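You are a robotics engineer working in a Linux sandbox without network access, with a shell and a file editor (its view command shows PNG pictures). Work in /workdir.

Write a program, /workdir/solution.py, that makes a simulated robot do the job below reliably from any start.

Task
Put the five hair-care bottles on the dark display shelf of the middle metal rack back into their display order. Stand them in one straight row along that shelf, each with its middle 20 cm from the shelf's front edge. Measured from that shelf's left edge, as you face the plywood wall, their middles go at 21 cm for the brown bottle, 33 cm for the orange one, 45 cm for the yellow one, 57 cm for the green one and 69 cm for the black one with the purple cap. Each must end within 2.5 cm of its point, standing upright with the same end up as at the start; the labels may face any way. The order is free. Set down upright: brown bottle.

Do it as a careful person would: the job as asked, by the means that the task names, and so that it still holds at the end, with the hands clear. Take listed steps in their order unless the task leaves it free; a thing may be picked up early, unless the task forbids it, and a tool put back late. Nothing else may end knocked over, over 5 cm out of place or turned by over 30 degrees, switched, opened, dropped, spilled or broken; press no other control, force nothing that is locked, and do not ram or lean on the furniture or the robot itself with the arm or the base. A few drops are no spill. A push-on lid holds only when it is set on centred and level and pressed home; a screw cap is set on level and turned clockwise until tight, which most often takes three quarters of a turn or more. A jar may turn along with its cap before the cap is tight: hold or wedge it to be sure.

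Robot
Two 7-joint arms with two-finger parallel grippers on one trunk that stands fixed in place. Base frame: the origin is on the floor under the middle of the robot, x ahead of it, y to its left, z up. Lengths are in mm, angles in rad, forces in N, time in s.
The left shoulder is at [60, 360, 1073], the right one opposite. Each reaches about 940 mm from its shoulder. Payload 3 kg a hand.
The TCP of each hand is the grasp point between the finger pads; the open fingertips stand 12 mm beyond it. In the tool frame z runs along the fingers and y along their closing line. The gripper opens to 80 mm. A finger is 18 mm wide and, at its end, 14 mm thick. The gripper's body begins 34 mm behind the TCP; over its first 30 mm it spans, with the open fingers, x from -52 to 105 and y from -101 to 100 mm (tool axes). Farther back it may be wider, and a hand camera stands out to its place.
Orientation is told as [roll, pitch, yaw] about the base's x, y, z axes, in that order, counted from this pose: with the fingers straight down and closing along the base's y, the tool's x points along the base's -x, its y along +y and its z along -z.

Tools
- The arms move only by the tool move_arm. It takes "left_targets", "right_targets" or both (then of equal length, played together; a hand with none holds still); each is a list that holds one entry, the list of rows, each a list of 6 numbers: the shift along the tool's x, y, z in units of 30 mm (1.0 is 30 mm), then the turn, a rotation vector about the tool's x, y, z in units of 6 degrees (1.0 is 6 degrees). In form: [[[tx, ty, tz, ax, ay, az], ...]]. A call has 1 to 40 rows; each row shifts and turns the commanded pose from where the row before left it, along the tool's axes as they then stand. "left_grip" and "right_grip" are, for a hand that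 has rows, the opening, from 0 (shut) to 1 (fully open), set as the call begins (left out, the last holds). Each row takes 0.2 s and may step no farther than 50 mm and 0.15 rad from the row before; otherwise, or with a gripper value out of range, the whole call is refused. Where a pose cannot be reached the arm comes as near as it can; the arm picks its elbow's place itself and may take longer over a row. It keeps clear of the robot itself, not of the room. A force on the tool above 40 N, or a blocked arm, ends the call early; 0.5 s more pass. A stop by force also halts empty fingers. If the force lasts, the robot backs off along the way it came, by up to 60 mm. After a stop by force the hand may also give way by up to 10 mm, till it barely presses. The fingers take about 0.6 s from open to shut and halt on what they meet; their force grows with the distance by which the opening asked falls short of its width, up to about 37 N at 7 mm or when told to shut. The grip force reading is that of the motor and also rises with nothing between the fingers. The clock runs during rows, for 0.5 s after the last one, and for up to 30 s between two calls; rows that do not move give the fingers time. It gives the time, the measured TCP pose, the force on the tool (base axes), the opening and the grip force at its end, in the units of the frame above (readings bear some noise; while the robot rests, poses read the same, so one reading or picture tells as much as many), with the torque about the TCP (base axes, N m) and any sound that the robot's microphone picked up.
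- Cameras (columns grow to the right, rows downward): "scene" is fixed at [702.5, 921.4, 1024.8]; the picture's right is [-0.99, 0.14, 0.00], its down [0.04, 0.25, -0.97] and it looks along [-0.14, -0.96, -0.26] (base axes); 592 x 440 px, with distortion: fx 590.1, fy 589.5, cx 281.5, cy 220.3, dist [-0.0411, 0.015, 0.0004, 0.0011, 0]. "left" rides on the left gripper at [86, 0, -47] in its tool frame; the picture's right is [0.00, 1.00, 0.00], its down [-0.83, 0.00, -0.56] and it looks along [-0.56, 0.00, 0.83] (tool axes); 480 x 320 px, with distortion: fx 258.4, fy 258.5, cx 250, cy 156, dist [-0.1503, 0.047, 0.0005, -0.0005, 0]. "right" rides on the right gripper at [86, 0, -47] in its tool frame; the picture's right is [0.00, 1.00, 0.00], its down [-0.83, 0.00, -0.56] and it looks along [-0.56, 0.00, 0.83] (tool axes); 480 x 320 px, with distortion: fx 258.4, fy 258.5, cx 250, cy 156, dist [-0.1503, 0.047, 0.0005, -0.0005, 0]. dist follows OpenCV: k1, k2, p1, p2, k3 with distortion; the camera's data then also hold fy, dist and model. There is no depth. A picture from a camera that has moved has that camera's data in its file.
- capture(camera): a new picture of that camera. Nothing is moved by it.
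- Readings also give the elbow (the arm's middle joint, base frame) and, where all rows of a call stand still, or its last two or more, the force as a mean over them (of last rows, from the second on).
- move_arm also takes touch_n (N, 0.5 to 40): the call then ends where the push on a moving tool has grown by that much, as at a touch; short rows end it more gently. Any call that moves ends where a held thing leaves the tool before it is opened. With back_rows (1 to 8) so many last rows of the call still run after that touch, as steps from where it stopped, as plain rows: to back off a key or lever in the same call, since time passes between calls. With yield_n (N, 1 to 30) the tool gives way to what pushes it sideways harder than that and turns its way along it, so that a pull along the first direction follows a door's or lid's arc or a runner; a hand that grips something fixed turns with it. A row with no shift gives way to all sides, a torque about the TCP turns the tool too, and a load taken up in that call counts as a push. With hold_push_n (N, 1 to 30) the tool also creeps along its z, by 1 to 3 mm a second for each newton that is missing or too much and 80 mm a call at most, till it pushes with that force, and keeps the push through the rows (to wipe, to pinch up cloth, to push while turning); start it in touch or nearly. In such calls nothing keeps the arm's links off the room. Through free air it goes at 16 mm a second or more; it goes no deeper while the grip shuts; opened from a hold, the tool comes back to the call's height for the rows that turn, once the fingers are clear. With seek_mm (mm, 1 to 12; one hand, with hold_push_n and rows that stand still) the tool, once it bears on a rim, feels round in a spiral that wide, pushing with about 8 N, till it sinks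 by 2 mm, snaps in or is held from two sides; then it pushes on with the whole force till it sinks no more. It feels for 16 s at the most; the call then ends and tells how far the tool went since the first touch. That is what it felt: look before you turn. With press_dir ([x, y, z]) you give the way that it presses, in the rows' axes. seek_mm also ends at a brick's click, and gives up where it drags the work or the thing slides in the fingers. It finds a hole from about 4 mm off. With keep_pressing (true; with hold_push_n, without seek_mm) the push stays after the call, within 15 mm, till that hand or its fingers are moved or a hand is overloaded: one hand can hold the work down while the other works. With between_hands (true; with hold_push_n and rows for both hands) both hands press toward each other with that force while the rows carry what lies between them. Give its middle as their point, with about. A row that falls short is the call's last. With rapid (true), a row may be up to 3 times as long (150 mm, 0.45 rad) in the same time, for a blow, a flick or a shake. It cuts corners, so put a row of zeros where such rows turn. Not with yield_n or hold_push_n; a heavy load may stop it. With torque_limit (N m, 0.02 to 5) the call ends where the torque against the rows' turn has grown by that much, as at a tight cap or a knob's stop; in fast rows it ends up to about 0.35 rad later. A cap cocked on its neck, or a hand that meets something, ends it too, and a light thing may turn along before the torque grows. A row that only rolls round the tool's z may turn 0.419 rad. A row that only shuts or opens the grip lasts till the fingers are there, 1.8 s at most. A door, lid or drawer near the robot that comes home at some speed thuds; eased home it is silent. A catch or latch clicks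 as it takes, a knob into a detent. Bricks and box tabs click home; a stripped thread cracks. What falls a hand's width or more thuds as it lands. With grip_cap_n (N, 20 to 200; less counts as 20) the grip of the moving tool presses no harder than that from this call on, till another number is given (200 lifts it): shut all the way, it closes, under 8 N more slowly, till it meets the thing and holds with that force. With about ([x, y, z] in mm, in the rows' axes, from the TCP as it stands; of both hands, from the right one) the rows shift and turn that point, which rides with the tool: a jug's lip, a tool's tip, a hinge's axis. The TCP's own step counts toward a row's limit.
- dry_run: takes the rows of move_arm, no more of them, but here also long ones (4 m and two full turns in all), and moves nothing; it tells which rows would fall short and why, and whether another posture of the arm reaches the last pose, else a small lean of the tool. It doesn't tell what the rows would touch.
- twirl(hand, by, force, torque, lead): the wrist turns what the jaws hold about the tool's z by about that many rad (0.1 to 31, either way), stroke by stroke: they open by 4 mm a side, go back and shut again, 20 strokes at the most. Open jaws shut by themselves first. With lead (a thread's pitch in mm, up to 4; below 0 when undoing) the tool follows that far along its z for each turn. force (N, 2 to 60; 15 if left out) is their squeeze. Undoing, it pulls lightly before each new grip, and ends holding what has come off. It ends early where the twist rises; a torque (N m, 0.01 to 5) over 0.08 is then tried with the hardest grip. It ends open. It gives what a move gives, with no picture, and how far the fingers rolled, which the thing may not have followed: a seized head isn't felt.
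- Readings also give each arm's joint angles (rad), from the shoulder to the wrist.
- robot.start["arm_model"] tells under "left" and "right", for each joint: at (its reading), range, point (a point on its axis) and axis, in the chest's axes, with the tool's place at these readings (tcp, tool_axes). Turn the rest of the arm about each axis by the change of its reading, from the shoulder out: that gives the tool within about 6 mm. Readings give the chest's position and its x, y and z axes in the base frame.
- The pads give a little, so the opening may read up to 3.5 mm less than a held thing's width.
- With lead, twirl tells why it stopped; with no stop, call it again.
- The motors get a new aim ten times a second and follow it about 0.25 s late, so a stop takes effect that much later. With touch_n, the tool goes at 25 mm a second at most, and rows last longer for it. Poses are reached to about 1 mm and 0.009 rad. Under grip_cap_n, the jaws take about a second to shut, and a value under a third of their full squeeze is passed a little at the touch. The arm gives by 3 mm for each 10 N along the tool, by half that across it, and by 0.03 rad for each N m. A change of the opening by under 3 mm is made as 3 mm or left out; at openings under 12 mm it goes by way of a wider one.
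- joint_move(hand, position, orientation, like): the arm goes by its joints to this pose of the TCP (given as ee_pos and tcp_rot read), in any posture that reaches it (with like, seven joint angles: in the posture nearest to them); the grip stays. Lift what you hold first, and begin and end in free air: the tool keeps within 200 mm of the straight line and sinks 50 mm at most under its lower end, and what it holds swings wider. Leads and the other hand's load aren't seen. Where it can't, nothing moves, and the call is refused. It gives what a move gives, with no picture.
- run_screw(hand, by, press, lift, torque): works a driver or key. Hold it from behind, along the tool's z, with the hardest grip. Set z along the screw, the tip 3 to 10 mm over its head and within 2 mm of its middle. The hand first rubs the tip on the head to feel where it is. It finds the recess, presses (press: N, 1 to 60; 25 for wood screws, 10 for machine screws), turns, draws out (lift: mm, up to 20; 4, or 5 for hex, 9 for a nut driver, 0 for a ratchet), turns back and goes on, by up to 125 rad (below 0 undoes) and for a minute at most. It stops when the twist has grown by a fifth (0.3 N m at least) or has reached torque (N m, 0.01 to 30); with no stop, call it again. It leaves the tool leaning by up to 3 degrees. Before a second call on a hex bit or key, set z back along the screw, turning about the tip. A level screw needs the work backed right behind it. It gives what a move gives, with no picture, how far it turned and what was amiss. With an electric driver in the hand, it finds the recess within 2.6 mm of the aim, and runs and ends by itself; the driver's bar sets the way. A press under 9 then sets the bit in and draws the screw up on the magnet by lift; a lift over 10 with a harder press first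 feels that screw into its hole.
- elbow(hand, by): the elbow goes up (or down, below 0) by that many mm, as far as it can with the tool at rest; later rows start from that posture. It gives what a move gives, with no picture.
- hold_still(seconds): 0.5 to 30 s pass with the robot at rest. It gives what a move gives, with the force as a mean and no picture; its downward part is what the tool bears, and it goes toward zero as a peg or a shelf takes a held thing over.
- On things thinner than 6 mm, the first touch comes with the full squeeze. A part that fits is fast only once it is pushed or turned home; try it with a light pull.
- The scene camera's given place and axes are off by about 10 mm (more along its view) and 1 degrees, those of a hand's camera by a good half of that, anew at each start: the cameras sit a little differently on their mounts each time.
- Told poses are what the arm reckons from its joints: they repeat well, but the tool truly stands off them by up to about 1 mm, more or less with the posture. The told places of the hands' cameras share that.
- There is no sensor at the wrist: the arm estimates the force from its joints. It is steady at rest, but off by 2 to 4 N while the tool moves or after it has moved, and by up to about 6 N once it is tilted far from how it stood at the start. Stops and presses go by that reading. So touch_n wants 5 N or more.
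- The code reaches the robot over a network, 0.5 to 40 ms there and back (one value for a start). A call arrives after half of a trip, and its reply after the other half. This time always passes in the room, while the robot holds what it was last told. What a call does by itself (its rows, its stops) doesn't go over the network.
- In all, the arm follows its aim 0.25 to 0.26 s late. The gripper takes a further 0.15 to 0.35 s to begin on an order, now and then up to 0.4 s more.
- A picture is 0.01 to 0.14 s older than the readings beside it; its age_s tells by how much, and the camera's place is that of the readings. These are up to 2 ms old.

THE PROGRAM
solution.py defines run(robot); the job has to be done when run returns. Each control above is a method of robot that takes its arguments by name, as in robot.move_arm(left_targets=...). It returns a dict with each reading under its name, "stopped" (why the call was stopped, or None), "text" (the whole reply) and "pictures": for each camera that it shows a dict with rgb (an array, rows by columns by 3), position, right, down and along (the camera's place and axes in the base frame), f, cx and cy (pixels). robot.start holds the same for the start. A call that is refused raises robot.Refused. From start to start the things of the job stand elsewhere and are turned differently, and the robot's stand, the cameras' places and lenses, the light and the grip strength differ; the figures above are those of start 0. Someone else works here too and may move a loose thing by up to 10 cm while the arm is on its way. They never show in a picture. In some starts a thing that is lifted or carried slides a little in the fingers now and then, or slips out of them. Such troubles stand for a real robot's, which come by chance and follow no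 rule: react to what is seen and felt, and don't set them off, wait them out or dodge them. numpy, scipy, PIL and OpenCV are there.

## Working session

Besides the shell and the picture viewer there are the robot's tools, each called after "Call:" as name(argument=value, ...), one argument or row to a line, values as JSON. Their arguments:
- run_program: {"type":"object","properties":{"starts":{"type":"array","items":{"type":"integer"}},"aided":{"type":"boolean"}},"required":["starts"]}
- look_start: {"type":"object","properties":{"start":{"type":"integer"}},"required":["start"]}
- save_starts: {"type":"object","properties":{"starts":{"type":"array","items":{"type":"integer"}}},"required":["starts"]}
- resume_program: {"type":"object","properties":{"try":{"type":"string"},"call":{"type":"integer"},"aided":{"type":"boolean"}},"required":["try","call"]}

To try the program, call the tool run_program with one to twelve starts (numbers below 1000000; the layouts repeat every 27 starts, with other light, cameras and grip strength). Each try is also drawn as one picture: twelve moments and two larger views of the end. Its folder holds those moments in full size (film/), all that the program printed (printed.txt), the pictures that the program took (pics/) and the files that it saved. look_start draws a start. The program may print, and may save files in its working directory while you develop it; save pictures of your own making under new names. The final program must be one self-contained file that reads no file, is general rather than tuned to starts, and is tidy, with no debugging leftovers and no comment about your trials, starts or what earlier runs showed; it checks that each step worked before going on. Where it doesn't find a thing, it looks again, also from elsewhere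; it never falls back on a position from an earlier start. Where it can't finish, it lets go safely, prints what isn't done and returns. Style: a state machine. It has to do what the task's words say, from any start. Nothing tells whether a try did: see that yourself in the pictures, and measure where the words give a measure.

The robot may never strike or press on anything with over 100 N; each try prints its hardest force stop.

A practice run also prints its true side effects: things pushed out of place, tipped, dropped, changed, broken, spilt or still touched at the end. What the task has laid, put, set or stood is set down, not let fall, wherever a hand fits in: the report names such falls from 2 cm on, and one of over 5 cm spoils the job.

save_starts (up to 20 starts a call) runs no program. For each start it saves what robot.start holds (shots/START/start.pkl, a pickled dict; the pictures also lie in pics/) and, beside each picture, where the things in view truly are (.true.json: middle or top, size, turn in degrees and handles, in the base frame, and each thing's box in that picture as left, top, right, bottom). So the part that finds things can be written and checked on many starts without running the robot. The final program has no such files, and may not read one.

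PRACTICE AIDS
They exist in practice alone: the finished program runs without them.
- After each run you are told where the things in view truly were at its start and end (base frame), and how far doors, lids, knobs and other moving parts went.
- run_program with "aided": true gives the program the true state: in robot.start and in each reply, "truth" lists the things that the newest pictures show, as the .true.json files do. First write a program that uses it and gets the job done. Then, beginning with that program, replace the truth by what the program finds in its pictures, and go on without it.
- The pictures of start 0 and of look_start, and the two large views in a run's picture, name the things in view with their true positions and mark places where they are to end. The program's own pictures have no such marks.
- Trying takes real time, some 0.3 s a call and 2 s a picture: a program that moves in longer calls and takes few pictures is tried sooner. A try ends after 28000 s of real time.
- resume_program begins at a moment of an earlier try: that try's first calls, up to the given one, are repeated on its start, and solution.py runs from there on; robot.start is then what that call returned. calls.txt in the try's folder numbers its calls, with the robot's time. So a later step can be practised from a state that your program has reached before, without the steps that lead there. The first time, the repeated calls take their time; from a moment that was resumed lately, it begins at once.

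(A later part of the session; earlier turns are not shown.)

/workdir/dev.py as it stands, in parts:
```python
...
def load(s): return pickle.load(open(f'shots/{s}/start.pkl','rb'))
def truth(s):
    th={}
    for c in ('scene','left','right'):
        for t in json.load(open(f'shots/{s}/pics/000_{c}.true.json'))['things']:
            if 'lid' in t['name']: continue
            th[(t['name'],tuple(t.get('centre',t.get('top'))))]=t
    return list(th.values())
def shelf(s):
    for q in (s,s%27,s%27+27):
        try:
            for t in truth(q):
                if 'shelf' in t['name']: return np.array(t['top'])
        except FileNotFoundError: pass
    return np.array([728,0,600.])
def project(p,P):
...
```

Call:
run_program(
  starts=[0,2,6,8,9,10,12,15,16,19,23,24],
)

```text
start 0: the program ran to its end; ended at 12 s after 16 calls; force stops 0; side effects: none; picture: runs/006_start0/film.png
truly, at the start (base frame, mm): conditioner bottle middle [592.0, 69.0, 706.0], turned -168.0 degrees; middle rack display shelf top [728.0, 0.0, 600.0], turned -90.0 degrees; conditioner bottle middle [666.0, 281.0, 706.0], turned 102.0 degrees; conditioner bottle middle [666.0, 152.0, 706.0], turned -77.0 degrees; shampoo bottle middle [594.0, -285.0, 703.0], turned 0.0 degrees; shampoo bottle middle [669.0, -169.0, 705.0], turned 0.0 degrees; flip lid middle [594.0, -285.0, 810.0], turned to -0.0 degrees (shut 0.0, open 165.0); flip lid middle [669.0, -169.0, 815.0], turned to -0.0 degrees (shut 0.0, open 165.0); flip lid middle [666.0, 281.0, 605.0], turned to 0.0 degrees (shut 0.0, open 165.0); flip lid middle [666.0, 152.0, 605.0], turned to 0.0 degrees (shut 0.0, open 165.0); flip lid middle [592.0, 69.0, 605.0], turned to 0.0 degrees (shut 0.0,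 open 165.0)
truly, at the end (base frame, mm): conditioner bottle middle [592.0, 69.0, 706.0], turned -168.0 degrees; middle rack display shelf top [728.0, 0.0, 600.0], turned -90.0 degrees; conditioner bottle middle [666.0, 281.0, 706.0], turned 102.0 degrees; conditioner bottle middle [666.0, 152.0, 706.0], turned -77.0 degrees; shampoo bottle middle [594.0, -285.0, 703.0], turned 0.0 degrees; shampoo bottle middle [669.0, -169.0, 705.0], turned 0.0 degrees; flip lid middle [669.0, -169.0, 815.0], turned to -0.0 degrees (shut 0.0, open 165.0); flip lid middle [594.0, -285.0, 810.0], turned to -0.0 degrees (shut 0.0, open 165.0); flip lid middle [666.0, 281.0, 605.0], turned to 0.0 degrees (shut 0.0, open 165.0); flip lid middle [592.0, 69.0, 605.0], turned to 0.0 degrees (shut 0.0, open 165.0)
truly, parts that move: flip lid turns from 0 (shut) to 165 (open) degrees: -0 at the start, -0 to -0 on the way, -0 at the end; flip lid turns from 0 (shut) to 165 (open) degrees: -0 at the start, -0 to -0 on the way, -0 at the end; flip lid turns from 0 (shut) to 165 (open) degrees: 0 at the start, 0 to 0 on the way, 0 at the end; flip lid turns from 0 (shut) to 165 (open) degrees: 0 at the start, 0 to 0 on the way, 0 at the end; flip lid turns from 0 (shut) to 165 (open) degrees: 0 at the start, 0 to 0 on the way, 0 at the end

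start 2: the program ran to its end; ended at 12 s after 16 calls; force stops 0; side effects: none; picture: runs/006_start2/film.png
truly, at the start (base frame, mm): conditioner bottle middle [579.0, -80.0, 706.0], turned 156.0 degrees; middle rack display shelf top [728.0, -1.0, 600.0], turned -90.0 degrees; conditioner bottle middle [670.0, 296.0, 706.0], turned -85.0 degrees; conditioner bottle middle [606.0, 78.0, 706.0], turned 77.0 degrees; shampoo bottle middle [682.0, -237.0, 703.0], turned 0.0 degrees; shampoo bottle middle [583.0, -195.0, 705.0], turned 0.0 degrees; flip lid middle [583.0, -195.0, 815.0], turned to -0.0 degrees (shut 0.0, open 165.0); flip lid middle [682.0, -237.0, 810.0], turned to -0.0 degrees (shut 0.0, open 165.0); flip lid middle [579.0, -80.0, 605.0], turned to 0.0 degrees (shut 0.0, open 165.0); flip lid middle [670.0, 296.0, 605.0], turned to 0.0 degrees (shut 0.0, open 165.0); flip lid middle [606.0, 78.0, 605.0], turned to 0.0 degrees (shut 0.0, open 165.0)
truly, at the end (base frame, mm): conditioner bottle middle [579.0, -80.0, 706.0], turned 156.0 degrees; middle rack display shelf top [728.0, -1.0, 600.0], turned -90.0 degrees; conditioner bottle middle [670.0, 296.0, 706.0], turned -85.0 degrees; conditioner bottle middle [606.0, 78.0, 706.0], turned 77.0 degrees; shampoo bottle middle [682.0, -237.0, 703.0], turned 0.0 degrees; shampoo bottle middle [583.0, -195.0, 705.0], turned 0.0 degrees; flip lid middle [682.0, -237.0, 810.0], turned to -0.0 degrees (shut 0.0, open 165.0); flip lid middle [583.0, -195.0, 815.0], turned to -0.0 degrees (shut 0.0, open 165.0); flip lid middle [670.0, 296.0, 605.0], turned to 0.0 degrees (shut 0.0, open 165.0); flip lid middle [606.0, 78.0, 605.0], turned to 0.0 degrees (shut 0.0,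 open 165.0); flip lid middle [579.0, -80.0, 605.0], turned to 0.0 degrees (shut 0.0, open 165.0)
truly, parts that move: flip lid turns from 0 (shut) to 165 (open) degrees: -0 at the start, -0 to -0 on the way, -0 at the end; flip lid turns from 0 (shut) to 165 (open) degrees: -0 at the start, -0 to -0 on the way, -0 at the end; flip lid turns from 0 (shut) to 165 (open) degrees: 0 at the start, 0 to 0 on the way, 0 at the end; flip lid turns from 0 (shut) to 165 (open) degrees: 0 at the start, 0 to 0 on the way, 0 at the end; flip lid turns from 0 (shut) to 165 (open) degrees: 0 at the start, 0 to 0 on the way, 0 at the end

start 6: the program ran to its end; ended at 11 s after 16 calls; force stops 0; side effects: none; picture: runs/006_start6/film.png
truly, at the start (base frame, mm): conditioner bottle middle [578.0, -73.0, 706.0], turned -28.0 degrees; middle rack display shelf top [678.0, -1.0, 600.0], turned -90.0 degrees; conditioner bottle middle [576.0, 277.0, 706.0], turned 150.0 degrees; conditioner bottle middle [614.0, 112.0, 706.0], turned 176.0 degrees; shampoo bottle middle [578.0, -219.0, 703.0], turned 0.0 degrees; shampoo bottle middle [610.0, -144.0, 705.0], turned 0.0 degrees; flip lid middle [578.0, -219.0, 810.0], turned to -0.0 degrees (shut 0.0, open 165.0); flip lid middle [610.0, -144.0, 815.0], turned to -0.0 degrees (shut 0.0, open 165.0); flip lid middle [576.0, 277.0, 605.0], turned to 0.0 degrees (shut 0.0, open 165.0); flip lid middle [614.0, 112.0, 605.0], turned to 0.0 degrees (shut 0.0, open 165.0); flip lid middle [578.0, -74.0, 605.0], turned to 0.0 degrees (shut 0.0, open 165.0)
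truly, at the end (base frame, mm): conditioner bottle middle [578.0, -73.0, 706.0], turned -28.0 degrees; middle rack display shelf top [678.0, -1.0, 600.0], turned -90.0 degrees; conditioner bottle middle [576.0, 277.0, 706.0], turned 150.0 degrees; conditioner bottle middle [614.0, 112.0, 706.0], turned 176.0 degrees; shampoo bottle middle [578.0, -219.0, 703.0], turned 0.0 degrees; shampoo bottle middle [610.0, -144.0, 705.0], turned 0.0 degrees; flip lid middle [610.0, -144.0, 815.0], turned to -0.0 degrees (shut 0.0, open 165.0); flip lid middle [578.0, -219.0, 810.0], turned to -0.0 degrees (shut 0.0, open 165.0); flip lid middle [614.0, 112.0, 605.0], turned to 0.0 degrees (shut 0.0, open 165.0); flip lid middle [578.0, -74.0, 605.0], turned to 0.0 degrees (shut 0.0, open 165.0); flip lid middle [576.0, 277.0, 605.0], turned to 0.0 degrees (shut 0.0, open 165.0)
truly, parts that move: flip lid turns from 0 (shut) to 165 (open) degrees: -0 at the start, -0 to -0 on the way, -0 at the end; flip lid turns from 0 (shut) to 165 (open) degrees: -0 at the start, -0 to -0 on the way, -0 at the end; flip lid turns from 0 (shut) to 165 (open) degrees: 0 at the start, 0 to 0 on the way, 0 at the end; flip lid turns from 0 (shut) to 165 (open) degrees: 0 at the start, 0 to 0 on the way, 0 at the end; flip lid turns from 0 (shut) to 165 (open) degrees: 0 at the start, 0 to 0 on the way, 0 at the end

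start 8: the program ran to its end; ended at 12 s after 16 calls; force stops 0; side effects: none; picture: runs/006_start8/film.png
truly, at the start (base frame, mm): conditioner bottle middle [688.0, -5.0, 706.0], turned -82.0 degrees; middle rack display shelf top [779.0, 50.0, 600.0], turned -90.0 degrees; conditioner bottle middle [682.0, 290.0, 706.0], turned -1.0 degrees; conditioner bottle middle [727.0, 169.0, 706.0], turned 98.0 degrees; shampoo bottle middle [739.0, -242.0, 703.0], turned 0.0 degrees; shampoo bottle middle [731.0, -151.0, 705.0], turned 0.0 degrees; flip lid middle [731.0, -151.0, 815.0], turned to -0.0 degrees (shut 0.0, open 165.0); flip lid middle [739.0, -242.0, 810.0], turned to -0.0 degrees (shut 0.0, open 165.0); flip lid middle [682.0, 290.0, 605.0], turned to 0.0 degrees (shut 0.0, open 165.0); flip lid middle [727.0, 169.0, 605.0], turned to 0.0 degrees (shut 0.0, open 165.0); flip lid middle [688.0, -5.0, 605.0], turned to 0.0 degrees (shut 0.0, open 165.0)
truly, at the end (base frame, mm): conditioner bottle middle [688.0, -5.0, 706.0], turned -82.0 degrees; middle rack display shelf top [779.0, 50.0, 600.0], turned -90.0 degrees; conditioner bottle middle [682.0, 290.0, 706.0], turned -1.0 degrees; conditioner bottle middle [727.0, 169.0, 706.0], turned 98.0 degrees; shampoo bottle middle [739.0, -242.0, 703.0], turned 0.0 degrees; shampoo bottle middle [731.0, -151.0, 705.0], turned 0.0 degrees; flip lid middle [731.0, -151.0, 815.0], turned to -0.0 degrees (shut 0.0, open 165.0); flip lid middle [739.0, -242.0, 810.0], turned to -0.0 degrees (shut 0.0, open 165.0); flip lid middle [682.0, 290.0, 605.0], turned to 0.0 degrees (shut 0.0, open 165.0)
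truly, parts that move: flip lid turns from 0 (shut) to 165 (open) degrees: -0 at the start, -0 to -0 on the way, -0 at the end; flip lid turns from 0 (shut) to 165 (open) degrees: -0 at the start, -0 to -0 on the way, -0 at the end; flip lid turns from 0 (shut) to 165 (open) degrees: 0 at the start, 0 to 0 on the way, 0 at the end; flip lid turns from 0 (shut) to 165 (open) degrees: 0 at the start, 0 to 0 on the way, 0 at the end; flip lid turns from 0 (shut) to 165 (open) degrees: 0 at the start, 0 to 0 on the way, 0 at the end

start 9: the program ran to its end; ended at 11 s after 16 calls; force stops 0; side effects: none; picture: runs/006_start9/film.png
truly, at the start (base frame, mm): conditioner bottle middle [758.0, 85.0, 706.0], turned 173.0 degrees; middle rack display shelf top [779.0, 0.0, 600.0], turned -90.0 degrees; conditioner bottle middle [883.0, 221.0, 706.0], turned -60.0 degrees; conditioner bottle middle [654.0, 186.0, 706.0], turned 148.0 degrees; shampoo bottle middle [705.0, -197.0, 703.0], turned 0.0 degrees; shampoo bottle middle [690.0, -109.0, 705.0], turned 0.0 degrees; flip lid middle [705.0, -197.0, 810.0], turned to -0.0 degrees (shut 0.0, open 165.0); flip lid middle [690.0, -109.0, 815.0], turned to -0.0 degrees (shut 0.0, open 165.0); flip lid middle [654.0, 186.0, 605.0], turned to 0.0 degrees (shut 0.0, open 165.0); flip lid middle [758.0, 85.0, 605.0], turned to 0.0 degrees (shut 0.0, open 165.0)
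truly, at the end (base frame, mm): conditioner bottle middle [758.0, 85.0, 706.0], turned 173.0 degrees; middle rack display shelf top [779.0, 0.0, 600.0], turned -90.0 degrees; conditioner bottle middle [883.0, 221.0, 706.0], turned -60.0 degrees; conditioner bottle middle [654.0, 186.0, 706.0], turned 148.0 degrees; shampoo bottle middle [705.0, -197.0, 703.0], turned 0.0 degrees; shampoo bottle middle [690.0, -109.0, 705.0], turned 0.0 degrees; flip lid middle [705.0, -197.0, 810.0], turned to -0.0 degrees (shut 0.0, open 165.0); flip lid middle [690.0, -109.0, 815.0], turned to -0.0 degrees (shut 0.0, open 165.0); flip lid middle [654.0, 186.0, 605.0], turned to 0.0 degrees (shut 0.0, open 165.0); flip lid middle [758.0, 85.0, 605.0], turned to 0.0 degrees (shut 0.0, open 165.0)
truly, parts that move: flip lid turns from 0 (shut) to 165 (open) degrees: -0 at the start, -0 to -0 on the way, -0 at the end; flip lid turns from 0 (shut) to 165 (open) degrees: -0 at the start, -0 to -0 on the way, -0 at the end; flip lid turns from 0 (shut) to 165 (open) degrees: 0 at the start, 0 to 0 on the way, 0 at the end; flip lid turns from 0 (shut) to 165 (open) degrees: 0 at the start, 0 to 0 on the way, 0 at the end

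start 10: the program ran to its end; ended at 11 s after 16 calls; force stops 0; side effects: none; picture: runs/006_start10/film.png
truly, at the start (base frame, mm): conditioner bottle middle [681.0, -46.0, 706.0], turned -96.0 degrees; middle rack display shelf top [728.0, -51.0, 600.0], turned -90.0 degrees; conditioner bottle middle [583.0, 232.0, 706.0], turned 171.0 degrees; conditioner bottle middle [608.0, 12.0, 706.0], turned 62.0 degrees; shampoo bottle middle [595.0, -292.0, 703.0], turned 0.0 degrees; shampoo bottle middle [628.0, -189.0, 705.0], turned 0.0 degrees; flip lid middle [628.0, -189.0, 815.0], turned to -0.0 degrees (shut 0.0, open 165.0); flip lid middle [595.0, -292.0, 810.0], turned to -0.0 degrees (shut 0.0, open 165.0); flip lid middle [583.0, 232.0, 605.0], turned to 0.0 degrees (shut 0.0, open 165.0); flip lid middle [681.0, -46.0, 605.0], turned to 0.0 degrees (shut 0.0, open 165.0); flip lid middle [608.0, 12.0, 605.0], turned to 0.0 degrees (shut 0.0, open 165.0)
truly, at the end (base frame, mm): conditioner bottle middle [681.0, -46.0, 706.0], turned -96.0 degrees; middle rack display shelf top [728.0, -51.0, 600.0], turned -90.0 degrees; conditioner bottle middle [583.0, 232.0, 706.0], turned 171.0 degrees; conditioner bottle middle [608.0, 12.0, 706.0], turned 62.0 degrees; shampoo bottle middle [595.0, -292.0, 703.0], turned 0.0 degrees; shampoo bottle middle [628.0, -189.0, 705.0], turned 0.0 degrees; flip lid middle [628.0, -189.0, 815.0], turned to -0.0 degrees (shut 0.0, open 165.0); flip lid middle [595.0, -292.0, 810.0], turned to -0.0 degrees (shut 0.0, open 165.0); flip lid middle [583.0, 232.0, 605.0], turned to 0.0 degrees (shut 0.0, open 165.0)
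truly, parts that move: flip lid turns from 0 (shut) to 165 (open) degrees: -0 at the start, -0 to -0 on the way, -0 at the end; flip lid turns from 0 (shut) to 165 (open) degrees: -0 at the start, -0 to -0 on the way, -0 at the end; flip lid turns from 0 (shut) to 165 (open) degrees: 0 at the start, 0 to 0 on the way, 0 at the end; flip lid turns from 0 (shut) to 165 (open) degrees: 0 at the start, 0 to 0 on the way, 0 at the end; flip lid turns from 0 (shut) to 165 (open) degrees: 0 at the start, 0 to 0 on the way, 0 at the end

start 12: the program ran to its end; ended at 12 s after 16 calls; force stops 0; side effects: none; picture: runs/006_start12/film.png
truly, at the start (base frame, mm): conditioner bottle middle [638.0, 21.0, 706.0], turned 97.0 degrees; conditioner bottle middle [687.0, 194.0, 706.0], turned 138.0 degrees; conditioner bottle middle [588.0, 131.0, 706.0], turned 103.0 degrees; shampoo bottle middle [602.0, -217.0, 703.0], turned 0.0 degrees; shampoo bottle middle [590.0, -160.0, 705.0], turned 0.0 degrees; flip lid middle [602.0, -217.0, 810.0], turned to -0.0 degrees (shut 0.0, open 165.0); flip lid middle [590.0, -160.0, 815.0], turned to -0.0 degrees (shut 0.0, open 165.0); flip lid middle [687.0, 194.0, 605.0], turned to 0.0 degrees (shut 0.0, open 165.0); flip lid middle [638.0, 21.0, 605.0], turned to 0.0 degrees (shut 0.0, open 165.0)
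truly, at the end (base frame, mm): conditioner bottle middle [638.0, 21.0, 706.0], turned 97.0 degrees; middle rack display shelf top [728.0, 0.0, 600.0], turned -90.0 degrees; conditioner bottle middle [687.0, 194.0, 706.0], turned 138.0 degrees; conditioner bottle middle [588.0, 131.0, 706.0], turned 103.0 degrees; shampoo bottle middle [602.0, -217.0, 703.0], turned 0.0 degrees; shampoo bottle middle [590.0, -160.0, 705.0], turned 0.0 degrees; flip lid middle [590.0, -160.0, 815.0], turned to -0.0 degrees (shut 0.0, open 165.0); flip lid middle [602.0, -217.0, 810.0], turned to -0.0 degrees (shut 0.0, open 165.0); flip lid middle [687.0, 194.0, 605.0], turned to 0.0 degrees (shut 0.0, open 165.0)
truly, parts that move: flip lid turns from 0 (shut) to 165 (open) degrees: -0 at the start, -0 to -0 on the way, -0 at the end; flip lid turns from 0 (shut) to 165 (open) degrees: -0 at the start, -0 to -0 on the way, -0 at the end; flip lid turns from 0 (shut) to 165 (open) degrees: 0 at the start, 0 to 0 on the way, 0 at the end; flip lid turns from 0 (shut) to 165 (open) degrees: 0 at the start, 0 to 0 on the way, 0 at the end; flip lid turns from 0 (shut) to 165 (open) degrees: 0 at the start, 0 to 0 on the way, 0 at the end

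start 15: the program ran to its end; ended at 13 s after 16 calls; force stops 0; side effects: none; picture: runs/006_start15/film.png
truly, at the start (base frame, mm): conditioner bottle middle [636.0, 113.0, 706.0], turned -46.0 degrees; middle rack display shelf top [728.0, 50.0, 600.0], turned -90.0 degrees; conditioner bottle middle [840.0, 356.0, 706.0], turned 7.0 degrees; conditioner bottle middle [648.0, 220.0, 706.0], turned -91.0 degrees; shampoo bottle middle [669.0, -238.0, 703.0], turned 0.0 degrees; shampoo bottle middle [650.0, -46.0, 705.0], turned 0.0 degrees; flip lid middle [650.0, -46.0, 815.0], turned to -0.0 degrees (shut 0.0, open 165.0); flip lid middle [669.0, -238.0, 810.0], turned to -0.0 degrees (shut 0.0, open 165.0); flip lid middle [648.0, 220.0, 605.0], turned to 0.0 degrees (shut 0.0, open 165.0); flip lid middle [636.0, 113.0, 605.0], turned to 0.0 degrees (shut 0.0, open 165.0); flip lid middle [840.0, 356.0, 605.0], turned to 0.0 degrees (shut 0.0, open 165.0)
truly, at the end (base frame, mm): conditioner bottle middle [636.0, 113.0, 706.0], turned -46.0 degrees; middle rack display shelf top [728.0, 50.0, 600.0], turned -90.0 degrees; conditioner bottle middle [840.0, 356.0, 706.0], turned 7.0 degrees; conditioner bottle middle [648.0, 220.0, 706.0], turned -91.0 degrees; shampoo bottle middle [669.0, -238.0, 703.0], turned 0.0 degrees; shampoo bottle middle [650.0, -46.0, 705.0], turned 0.0 degrees; flip lid middle [669.0, -238.0, 810.0], turned to -0.0 degrees (shut 0.0, open 165.0); flip lid middle [650.0, -46.0, 815.0], turned to -0.0 degrees (shut 0.0, open 165.0); flip lid middle [648.0, 220.0, 605.0], turned to 0.0 degrees (shut 0.0, open 165.0); flip lid middle [636.0, 113.0, 605.0], turned to 0.0 degrees (shut 0.0,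 open 165.0)
truly, parts that move: flip lid turns from 0 (shut) to 165 (open) degrees: -0 at the start, -0 to -0 on the way, -0 at the end; flip lid turns from 0 (shut) to 165 (open) degrees: -0 at the start, -0 to -0 on the way, -0 at the end; flip lid turns from 0 (shut) to 165 (open) degrees: 0 at the start, 0 to 0 on the way, 0 at the end; flip lid turns from 0 (shut) to 165 (open) degrees: 0 at the start, 0 to 0 on the way, 0 at the end; flip lid turns from 0 (shut) to 165 (open) degrees: 0 at the start, 0 to 0 on the way, 0 at the end

start 16: the program ran to its end; ended at 14 s after 16 calls; force stops 0; side effects: none; picture: runs/006_start16/film.png
truly, at the start (base frame, mm): conditioner bottle middle [639.0, -65.0, 706.0], turned 142.0 degrees; middle rack display shelf top [678.0, 0.0, 600.0], turned -90.0 degrees; conditioner bottle middle [566.0, 190.0, 706.0], turned -127.0 degrees; conditioner bottle middle [582.0, 91.0, 706.0], turned -177.0 degrees; shampoo bottle middle [616.0, -308.0, 703.0], turned 0.0 degrees; shampoo bottle middle [533.0, -166.0, 705.0], turned 0.0 degrees; flip lid middle [616.0, -308.0, 810.0], turned to -0.0 degrees (shut 0.0, open 165.0); flip lid middle [533.0, -166.0, 815.0], turned to -0.0 degrees (shut 0.0, open 165.0); flip lid middle [639.0, -65.0, 605.0], turned to 0.0 degrees (shut 0.0, open 165.0); flip lid middle [566.0, 190.0, 605.0], turned to 0.0 degrees (shut 0.0, open 165.0)
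truly, at the end (base frame, mm): conditioner bottle middle [639.0, -65.0, 706.0], turned 142.0 degrees; middle rack display shelf top [678.0, 0.0, 600.0], turned -90.0 degrees; conditioner bottle middle [566.0, 190.0, 706.0], turned -127.0 degrees; conditioner bottle middle [582.0, 91.0, 706.0], turned -177.0 degrees; shampoo bottle middle [616.0, -308.0, 703.0], turned 0.0 degrees; shampoo bottle middle [533.0, -166.0, 705.0], turned 0.0 degrees; flip lid middle [533.0, -166.0, 815.0], turned to -0.0 degrees (shut 0.0, open 165.0); flip lid middle [616.0, -308.0, 810.0], turned to -0.0 degrees (shut 0.0, open 165.0); flip lid middle [639.0, -65.0, 605.0], turned to 0.0 degrees (shut 0.0, open 165.0); flip lid middle [566.0, 190.0, 605.0], turned to 0.0 degrees (shut 0.0, open 165.0); flip lid middle [582.0, 91.0, 605.0], turned to 0.0 degrees (shut 0.0, open 165.0)
truly, parts that move: flip lid turns from 0 (shut) to 165 (open) degrees: -0 at the start, -0 to -0 on the way, -0 at the end; flip lid turns from 0 (shut) to 165 (open) degrees: -0 at the start, -0 to -0 on the way, -0 at the end; flip lid turns from 0 (shut) to 165 (open) degrees: 0 at the start, 0 to 0 on the way, 0 at the end; flip lid turns from 0 (shut) to 165 (open) degrees: 0 at the start, 0 to 0 on the way, 0 at the end; flip lid turns from 0 (shut) to 165 (open) degrees: 0 at the start, 0 to 0 on the way, 0 at the end

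start 19: the program ran to its end; ended at 12 s after 16 calls; force stops 0; side effects: none; picture: runs/006_start19/film.png
truly, at the start (base frame, mm): conditioner bottle middle [588.0, 69.0, 706.0], turned -47.0 degrees; middle rack display shelf top [728.0, 100.0, 600.0], turned -90.0 degrees; conditioner bottle middle [762.0, 366.0, 706.0], turned -41.0 degrees; conditioner bottle middle [612.0, 164.0, 706.0], turned 134.0 degrees; shampoo bottle middle [649.0, -262.0, 703.0], turned 0.0 degrees; shampoo bottle middle [691.0, -84.0, 705.0], turned 0.0 degrees; flip lid middle [649.0, -262.0, 810.0], turned to -0.0 degrees (shut 0.0, open 165.0); flip lid middle [691.0, -84.0, 815.0], turned to -0.0 degrees (shut 0.0, open 165.0); flip lid middle [612.0, 164.0, 605.0], turned to 0.0 degrees (shut 0.0, open 165.0); flip lid middle [762.0, 366.0, 605.0], turned to 0.0 degrees (shut 0.0, open 165.0); flip lid middle [588.0, 69.0, 605.0], turned to 0.0 degrees (shut 0.0, open 165.0)
truly, at the end (base frame, mm): conditioner bottle middle [588.0, 69.0, 706.0], turned -47.0 degrees; middle rack display shelf top [728.0, 100.0, 600.0], turned -90.0 degrees; conditioner bottle middle [762.0, 366.0, 706.0], turned -41.0 degrees; conditioner bottle middle [612.0, 164.0, 706.0], turned 134.0 degrees; shampoo bottle middle [649.0, -262.0, 703.0], turned 0.0 degrees; shampoo bottle middle [691.0, -84.0, 705.0], turned 0.0 degrees; flip lid middle [691.0, -84.0, 815.0], turned to -0.0 degrees (shut 0.0, open 165.0); flip lid middle [649.0, -262.0, 810.0], turned to -0.0 degrees (shut 0.0, open 165.0); flip lid middle [612.0, 164.0, 605.0], turned to 0.0 degrees (shut 0.0, open 165.0); flip lid middle [588.0, 69.0, 605.0], turned to 0.0 degrees (shut 0.0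, open 165.0)
truly, parts that move: flip lid turns from 0 (shut) to 165 (open) degrees: -0 at the start, -0 to -0 on the way, -0 at the end; flip lid turns from 0 (shut) to 165 (open) degrees: -0 at the start, -0 to -0 on the way, -0 at the end; flip lid turns from 0 (shut) to 165 (open) degrees: 0 at the start, 0 to 0 on the way, 0 at the end; flip lid turns from 0 (shut) to 165 (open) degrees: 0 at the start, 0 to 0 on the way, 0 at the end; flip lid turns from 0 (shut) to 165 (open) degrees: 0 at the start, 0 to 0 on the way, 0 at the end

start 23: the program ran to its end; ended at 11 s after 16 calls; force stops 0; side effects: none; picture: runs/006_start23/film.png
truly, at the start (base frame, mm): conditioner bottle middle [653.0, 28.0, 706.0], turned 46.0 degrees; middle rack display shelf top [728.0, -1.0, 600.0], turned -90.0 degrees; conditioner bottle middle [577.0, 334.0, 706.0], turned 0.0 degrees; conditioner bottle middle [637.0, 217.0, 706.0], turned -50.0 degrees; shampoo bottle middle [612.0, -239.0, 703.0], turned 0.0 degrees; shampoo bottle middle [622.0, -90.0, 705.0], turned 0.0 degrees; flip lid middle [612.0, -239.0, 810.0], turned to -0.0 degrees (shut 0.0, open 165.0); flip lid middle [622.0, -90.0, 815.0], turned to -0.0 degrees (shut 0.0, open 165.0); flip lid middle [637.0, 217.0, 605.0], turned to 0.0 degrees (shut 0.0, open 165.0); flip lid middle [577.0, 333.0, 605.0], turned to 0.0 degrees (shut 0.0, open 165.0); flip lid middle [653.0, 28.0, 605.0], turned to 0.0 degrees (shut 0.0, open 165.0)
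truly, at the end (base frame, mm): conditioner bottle middle [653.0, 28.0, 706.0], turned 46.0 degrees; middle rack display shelf top [728.0, -1.0, 600.0], turned -90.0 degrees; conditioner bottle middle [577.0, 334.0, 706.0], turned 0.0 degrees; conditioner bottle middle [637.0, 217.0, 706.0], turned -50.0 degrees; shampoo bottle middle [612.0, -239.0, 703.0], turned 0.0 degrees; shampoo bottle middle [622.0, -90.0, 705.0], turned 0.0 degrees; flip lid middle [622.0, -90.0, 815.0], turned to -0.0 degrees (shut 0.0, open 165.0); flip lid middle [612.0, -239.0, 810.0], turned to -0.0 degrees (shut 0.0, open 165.0); flip lid middle [637.0, 217.0, 605.0], turned to 0.0 degrees (shut 0.0, open 165.0)
truly, parts that move: flip lid turns from 0 (shut) to 165 (open) degrees: -0 at the start, -0 to -0 on the way, -0 at the end; flip lid turns from 0 (shut) to 165 (open) degrees: -0 at the start, -0 to -0 on the way, -0 at the end; flip lid turns from 0 (shut) to 165 (open) degrees: 0 at the start, 0 to 0 on the way, 0 at the end; flip lid turns from 0 (shut) to 165 (open) degrees: 0 at the start, 0 to 0 on the way, 0 at the end; flip lid turns from 0 (shut) to 165 (open) degrees: 0 at the start, 0 to 0 on the way, 0 at the end

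start 24: the program ran to its end; ended at 12 s after 16 calls; force stops 0; side effects: none; picture: runs/006_start24/film.png
truly, at the start (base frame, mm): conditioner bottle middle [524.0, 11.0, 706.0], turned 80.0 degrees; middle rack display shelf top [679.0, 49.0, 600.0], turned -90.0 degrees; conditioner bottle middle [603.0, 220.0, 706.0], turned -86.0 degrees; conditioner bottle middle [617.0, 124.0, 706.0], turned -42.0 degrees; shampoo bottle middle [561.0, -252.0, 703.0], turned 0.0 degrees; shampoo bottle middle [600.0, -30.0, 705.0], turned 0.0 degrees; flip lid middle [561.0, -252.0, 810.0], turned to -0.0 degrees (shut 0.0, open 165.0); flip lid middle [600.0, -30.0, 815.0], turned to -0.0 degrees (shut 0.0, open 165.0); flip lid middle [603.0, 220.0, 605.0], turned to 0.0 degrees (shut 0.0, open 165.0); flip lid middle [524.0, 11.0, 605.0], turned to 0.0 degrees (shut 0.0, open 165.0); flip lid middle [617.0, 124.0, 605.0], turned to 0.0 degrees (shut 0.0, open 165.0)
truly, at the end (base frame, mm): conditioner bottle middle [524.0, 11.0, 706.0], turned 80.0 degrees; middle rack display shelf top [679.0, 49.0, 600.0], turned -90.0 degrees; conditioner bottle middle [603.0, 220.0, 706.0], turned -86.0 degrees; conditioner bottle middle [617.0, 124.0, 706.0], turned -42.0 degrees; shampoo bottle middle [561.0, -252.0, 703.0], turned 0.0 degrees; shampoo bottle middle [600.0, -30.0, 705.0], turned 0.0 degrees; flip lid middle [561.0, -252.0, 810.0], turned to -0.0 degrees (shut 0.0, open 165.0); flip lid middle [600.0, -30.0, 815.0], turned to -0.0 degrees (shut 0.0, open 165.0); flip lid middle [617.0, 124.0, 605.0], turned to 0.0 degrees (shut 0.0, open 165.0)
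truly, parts that move: flip lid turns from 0 (shut) to 165 (open) degrees: -0 at the start, -0 to -0 on the way, -0 at the end; flip lid turns from 0 (shut) to 165 (open) degrees: -0 at the start, -0 to -0 on the way, -0 at the end; flip lid turns from 0 (shut) to 165 (open) degrees: 0 at the start, 0 to 0 on the way, 0 at the end; flip lid turns from 0 (shut) to 165 (open) degrees: 0 at the start, 0 to 0 on the way, 0 at the end; flip lid turns from 0 (shut) to 165 (open) degrees: 0 at the start, 0 to 0 on the way, 0 at the end
```

```bash
cd /workdir && cat >> dev.py <<'E'
SURVEY=[0,2,6,8,9,10,12,15,16,19,23,24]
def survey(s):
    st,log=pickle.load(open(f'runs/006_start{s}/log.pkl','rb'))
    return [(h,c['pictures'][h],r) for h,c,r in log]
def bottles(s):
    T=[t for t in truth(s%27) if 'bottle' in t['name']]
    con=sorted([t for t in T if t['size'][2]==213],key=lambda t:-t['centre'][1])
    out=dict(zip(('orange','brown','yellow'),con))
    out['green']=[t for t in T if t['size'][2]==206][0];out['black']=[t for t in T if t['size'][2]==211][0]
    return {k:np.array([*t['centre'][:2],np.radians(t['yaw'])]) for k,t in out.items()}
E
python3 - <<'E'
from dev import *
ims=[]
for s in (2,8,9,10,15,24):
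    v=survey(s)
    ims.append(np.hstack([v[i][1]['rgb'][::-1,::-1] for i in (0,1,8,9)]))
cv2.imwrite('pics/t.png',np.vstack(ims)[...,::-1])
import matplotlib
E
```

```text
Traceback (most recent call last):
  File "<stdin>", line 7, in <module>
ModuleNotFoundError: No module named 'matplotlib'
```

View /workdir/pics/t.png

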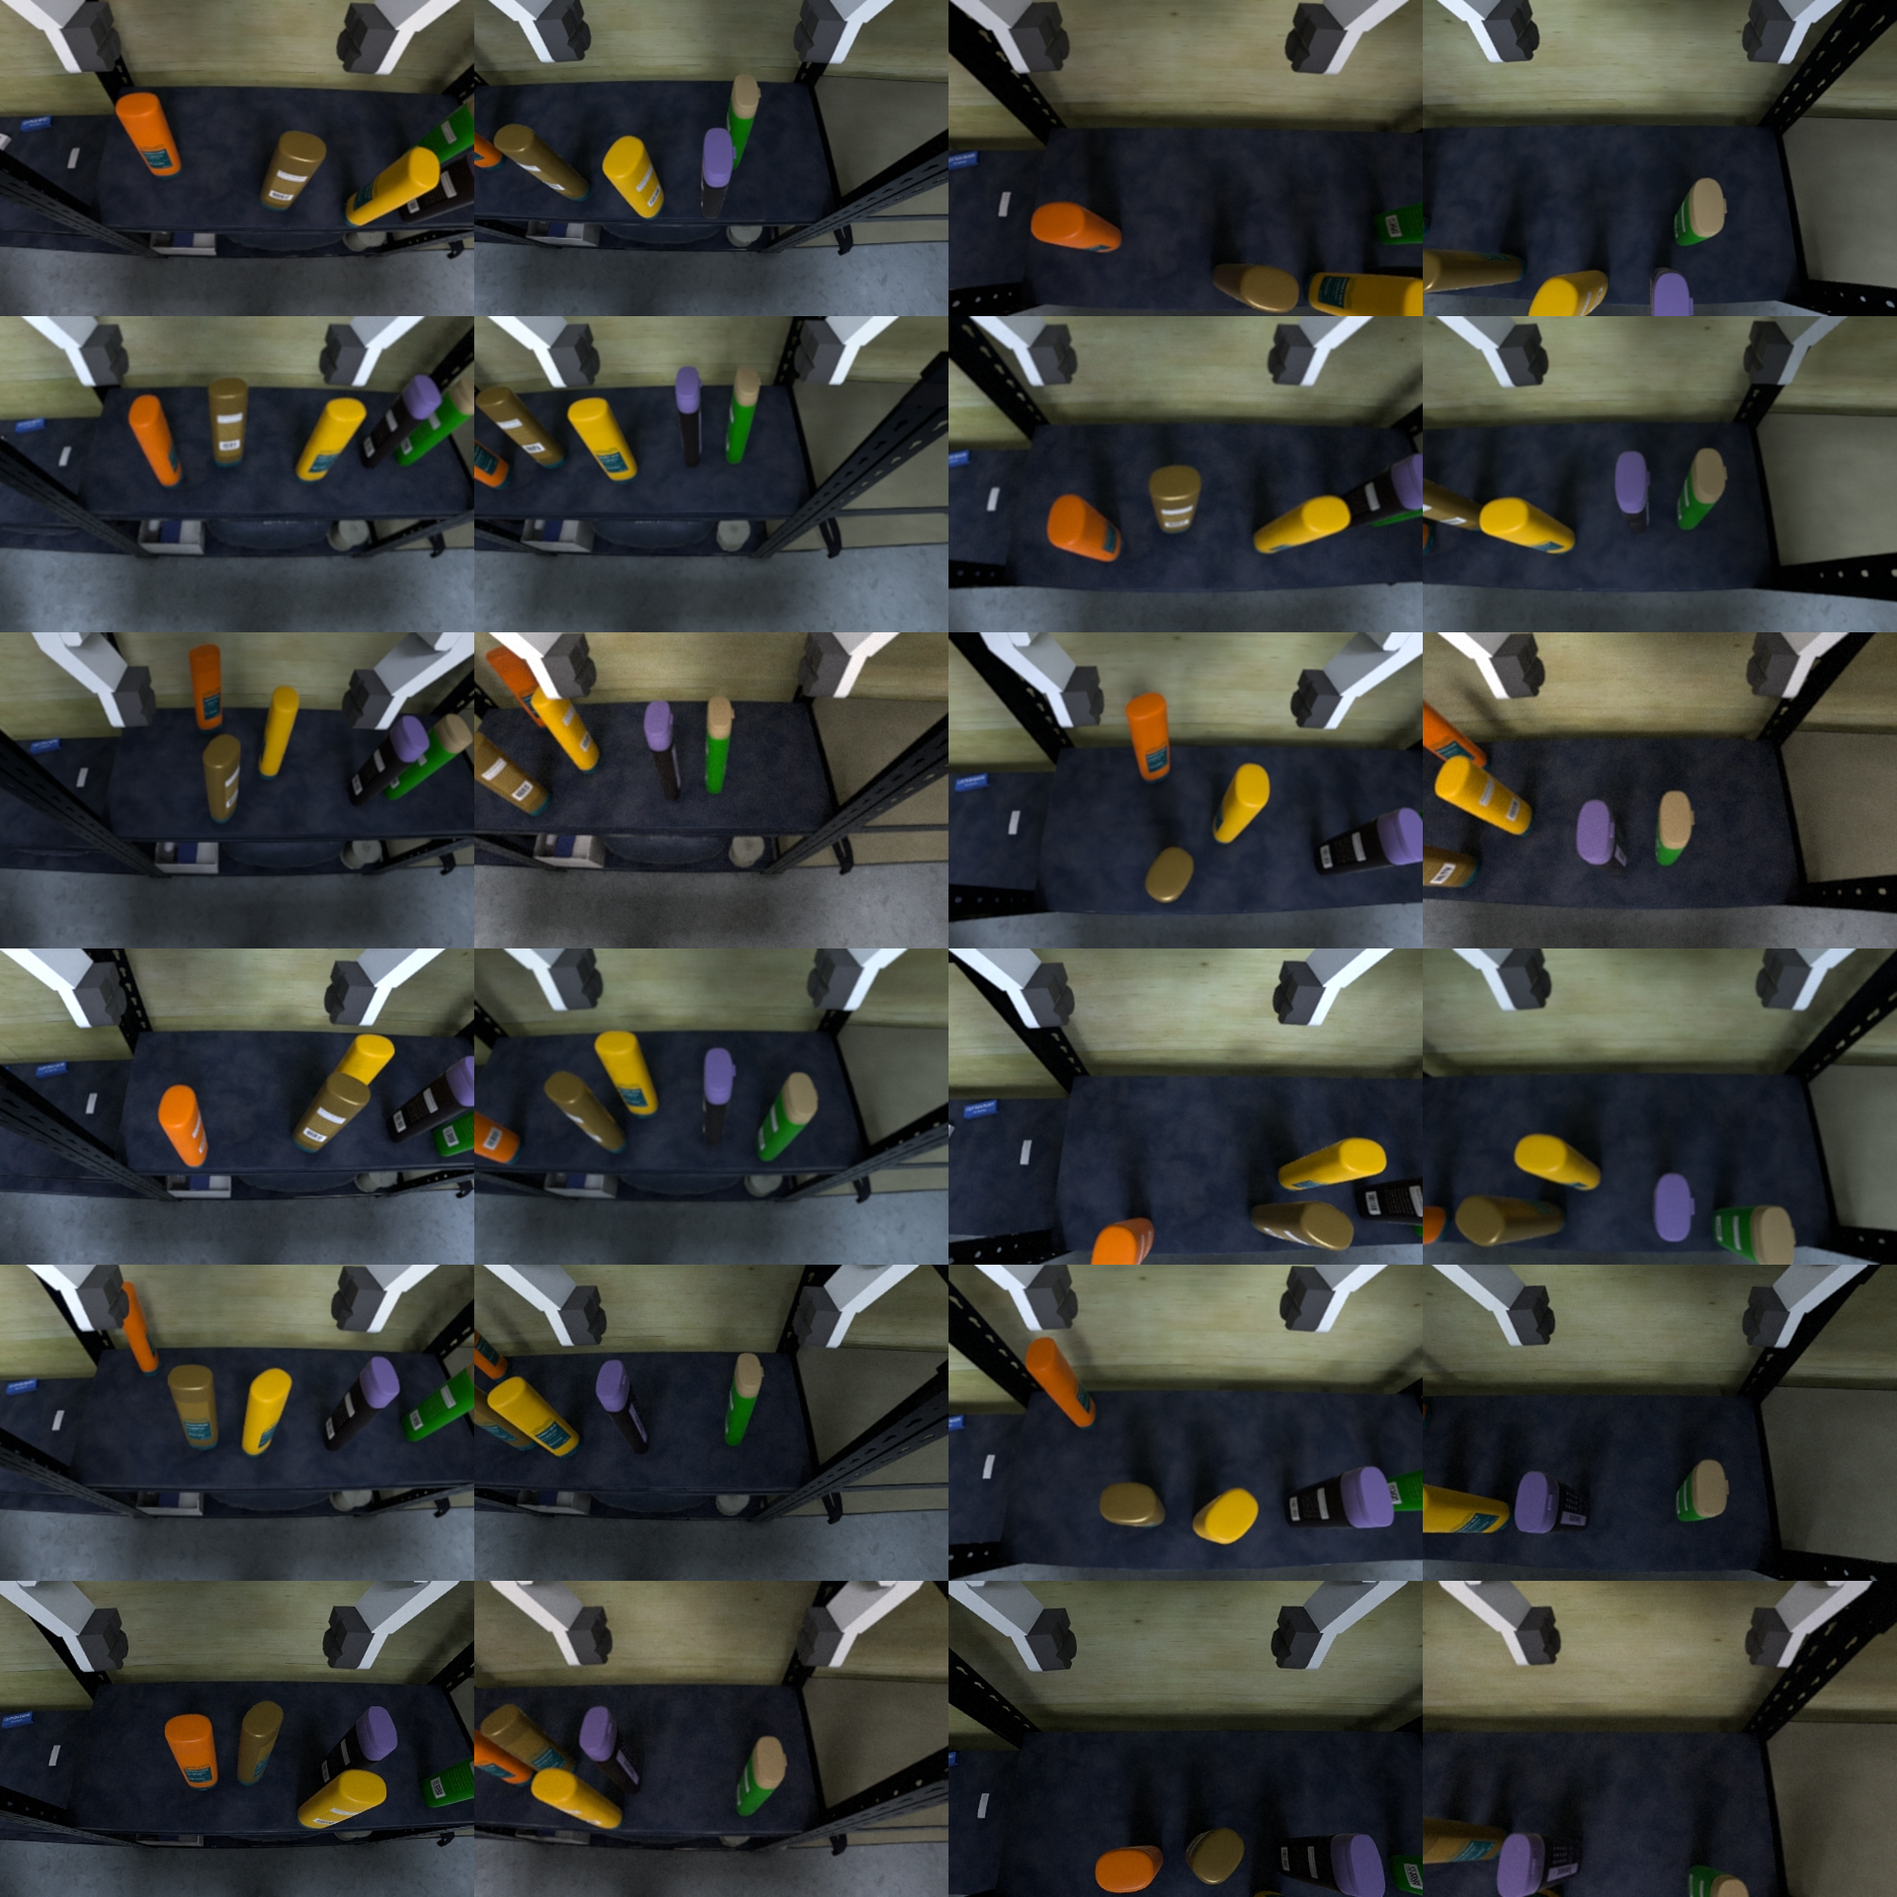

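```bash
cd /workdir && cat > colstat.py <<'E'
from dev import *
def white(rgb):
    im=cv2.GaussianBlur(rgb,(5,5),0).astype(float)[245:].reshape(-1,3)
    hi,lo=im.max(1),im.min(1)
    ok=(hi<245)&(lo>0.78*hi)&(im[:,2]>0.88*im[:,1])
    v=im[ok];v=v[v[:,1]>np.percentile(v[:,1],50)]
    w=np.median(v/v[:,1:2],0);return w,np.median(v[:,1]),len(v)
for s in SURVEY:
    B=bottles(s);sh=shelf(s)
    for hand in ('left','right'):
        acc={};ws=[]
        for h,p,r in survey(s):
            if h!=hand: continue
            w,g,n=white(p['rgb']);ws.append([w[0],w[2],g])
            im=cv2.GaussianBlur(p['rgb'],(5,5),0).astype(float)/w
            pts={k:[*b[:2],812] for k,b in B.items()}
            pts['wood']=[sh[0]+180,170 if h=='left' else -170,640];pts['shelf']=[sh[0]+120,170 if h=='left' else -170,600]
            for k,P in pts.items():
                u,v=project(p,P).round().astype(int)
                if 10<u<470 and 10<v<240: acc.setdefault(k,[]).append(im[v,u])
        ws=np.array(ws)
        o=f'{s:2d}{hand[0]} wb {ws[:,0].min():.2f}-{ws[:,0].max():.2f} {ws[:,1].min():.2f}-{ws[:,1].max():.2f} '
        for k in ('orange','brown','yellow','green','black','wood','shelf'):
            if k in acc and len(acc[k])>1:
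                c=np.median(acc[k],0);hsv=cv2.cvtColor(np.float32([[c/255]]),cv2.COLOR_RGB2HSV)[0,0]
                o+=f'|{k[:2]} {hsv[0]:3.0f} {hsv[1]:.2f} {hsv[2]:.2f}'
            else: o+='|'+' '*16
        print(o)
E
python3 colstat.py
```

```text
 0l wb 0.93-0.94 1.06-1.07 |or  27 1.00 0.71|br  41 0.68 0.35|ye  44 1.00 0.84|                |                |wo  54 0.35 0.37|sh 209 0.22 0.12
 0r wb 0.90-0.92 1.07-1.10 |                |                |ye  45 0.99 0.67|gr  38 0.40 0.45|bl 256 0.36 0.44|wo  42 0.29 0.31|sh 222 0.24 0.11
 2l wb 0.99-1.00 1.03-1.05 |or  27 1.00 0.64|br  40 0.68 0.33|ye  44 1.00 0.72|                |                |wo  55 0.33 0.38|sh 220 0.29 0.15
 2r wb 0.93-0.95 1.07-1.10 |                |br  41 0.68 0.33|ye  44 1.00 0.80|gr  38 0.40 0.51|bl 258 0.37 0.52|wo  54 0.33 0.40|sh 220 0.26 0.15
 6l wb 0.92-0.93 1.06-1.07 |or  27 1.00 0.70|br  41 0.70 0.31|ye  44 1.00 0.70|                |                |wo  57 0.32 0.39|sh 220 0.30 0.13
 6r wb 0.97-0.98 1.04-1.05 |                |                |ye  44 1.00 0.78|gr  38 0.40 0.54|bl 260 0.35 0.49|wo  52 0.30 0.41|sh 222 0.24 0.13
 8l wb 0.94-0.94 1.07-1.08 |or  27 0.99 0.73|br  40 0.69 0.34|ye  44 1.00 0.84|                |                |wo  58 0.30 0.37|sh  41 0.67 0.35
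 8r wb 0.93-0.94 1.05-1.07 |                |                |ye  44 1.00 0.82|gr  38 0.42 0.41|bl 260 0.34 0.42|wo  52 0.37 0.37|sh 224 0.22 0.15
 9l wb 0.94-0.95 1.08-1.09 |                |br  41 0.69 0.30|ye  44 1.00 0.76|                |bl 258 0.36 0.45|wo  54 0.29 0.41|sh 219 0.21 0.14
 9r wb 1.01-1.02 1.00-1.01 |                |                |ye  44 0.98 0.83|gr  39 0.42 0.57|bl 260 0.36 0.55|wo  54 0.33 0.41|sh 225 0.17 0.14
10l wb 0.92-0.93 1.09-1.11 |or  27 1.00 0.88|br  41 0.67 0.38|ye  44 1.00 0.86|                |                |wo  56 0.36 0.46|sh 220 0.31 0.21
10r wb 0.91-0.92 1.06-1.09 |                |br  41 0.67 0.33|ye  44 1.00 0.76|gr  38 0.39 0.50|bl 258 0.36 0.51|wo  52 0.33 0.38|sh 219 0.40 0.13
12l wb 0.95-0.96 1.06-1.07 |or  27 1.00 0.74|br  41 0.69 0.34|ye  44 1.00 0.77|                |                |wo  31 0.50 0.39|sh  24 0.94 0.36
12r wb 0.96-0.97 1.04-1.05 |                |                |ye  44 1.00 0.86|gr  37 0.40 0.57|bl 260 0.36 0.53|wo  54 0.31 0.45|sh 221 0.23 0.16
15l wb 0.94-0.95 1.06-1.08 |                |br  41 0.68 0.35|ye  44 1.00 0.81|                |bl 258 0.37 0.53|wo  57 0.32 0.40|sh 221 0.30 0.15
15r wb 0.93-0.94 1.06-1.08 |                |                |                |gr  37 0.40 0.40|bl 257 0.35 0.40|wo  53 0.34 0.37|sh 214 0.37 0.12
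16l wb 0.95-0.96 1.05-1.06 |or  27 0.99 0.72|br  42 0.71 0.29|ye  44 1.00 0.66|                |                |wo  56 0.35 0.36|sh 221 0.26 0.13
16r wb 0.94-0.95 1.05-1.06 |                |                |ye  44 1.00 0.75|gr  37 0.41 0.46|bl 258 0.36 0.50|wo  52 0.34 0.50|sh 217 0.27 0.14
19l wb 0.93-0.94 1.07-1.09 |                |br  40 0.70 0.35|ye  44 1.00 0.84|                |bl 259 0.36 0.53|wo  52 0.34 0.43|sh 214 0.18 0.14
19r wb 1.01-1.01 1.02-1.04 |                |                |ye  44 0.99 0.80|gr  38 0.40 0.48|bl 259 0.36 0.49|wo  54 0.33 0.40|sh 229 0.19 0.18
23l wb 0.99-1.01 1.01-1.03 |or  27 1.00 0.71|br  41 0.68 0.31|ye  44 1.00 0.79|                |bl 258 0.34 0.49|wo  57 0.32 0.39|sh 228 0.24 0.16
23r wb 0.90-0.92 1.06-1.08 |                |                |ye  44 1.00 0.75|gr  38 0.40 0.50|bl 257 0.36 0.47|wo  53 0.32 0.40|sh 221 0.27 0.15
24l wb 0.93-0.94 1.07-1.09 |or  27 0.99 0.62|br  40 0.71 0.26|ye  43 0.99 0.64|                |bl 257 0.38 0.39|wo  56 0.33 0.33|sh 218 0.34 0.09
24r wb 1.00-1.01 1.02-1.04 |                |                |ye  44 0.99 0.71|gr  38 0.41 0.47|bl 260 0.35 0.46|wo  54 0.34 0.43|sh 223 0.34 0.13
```

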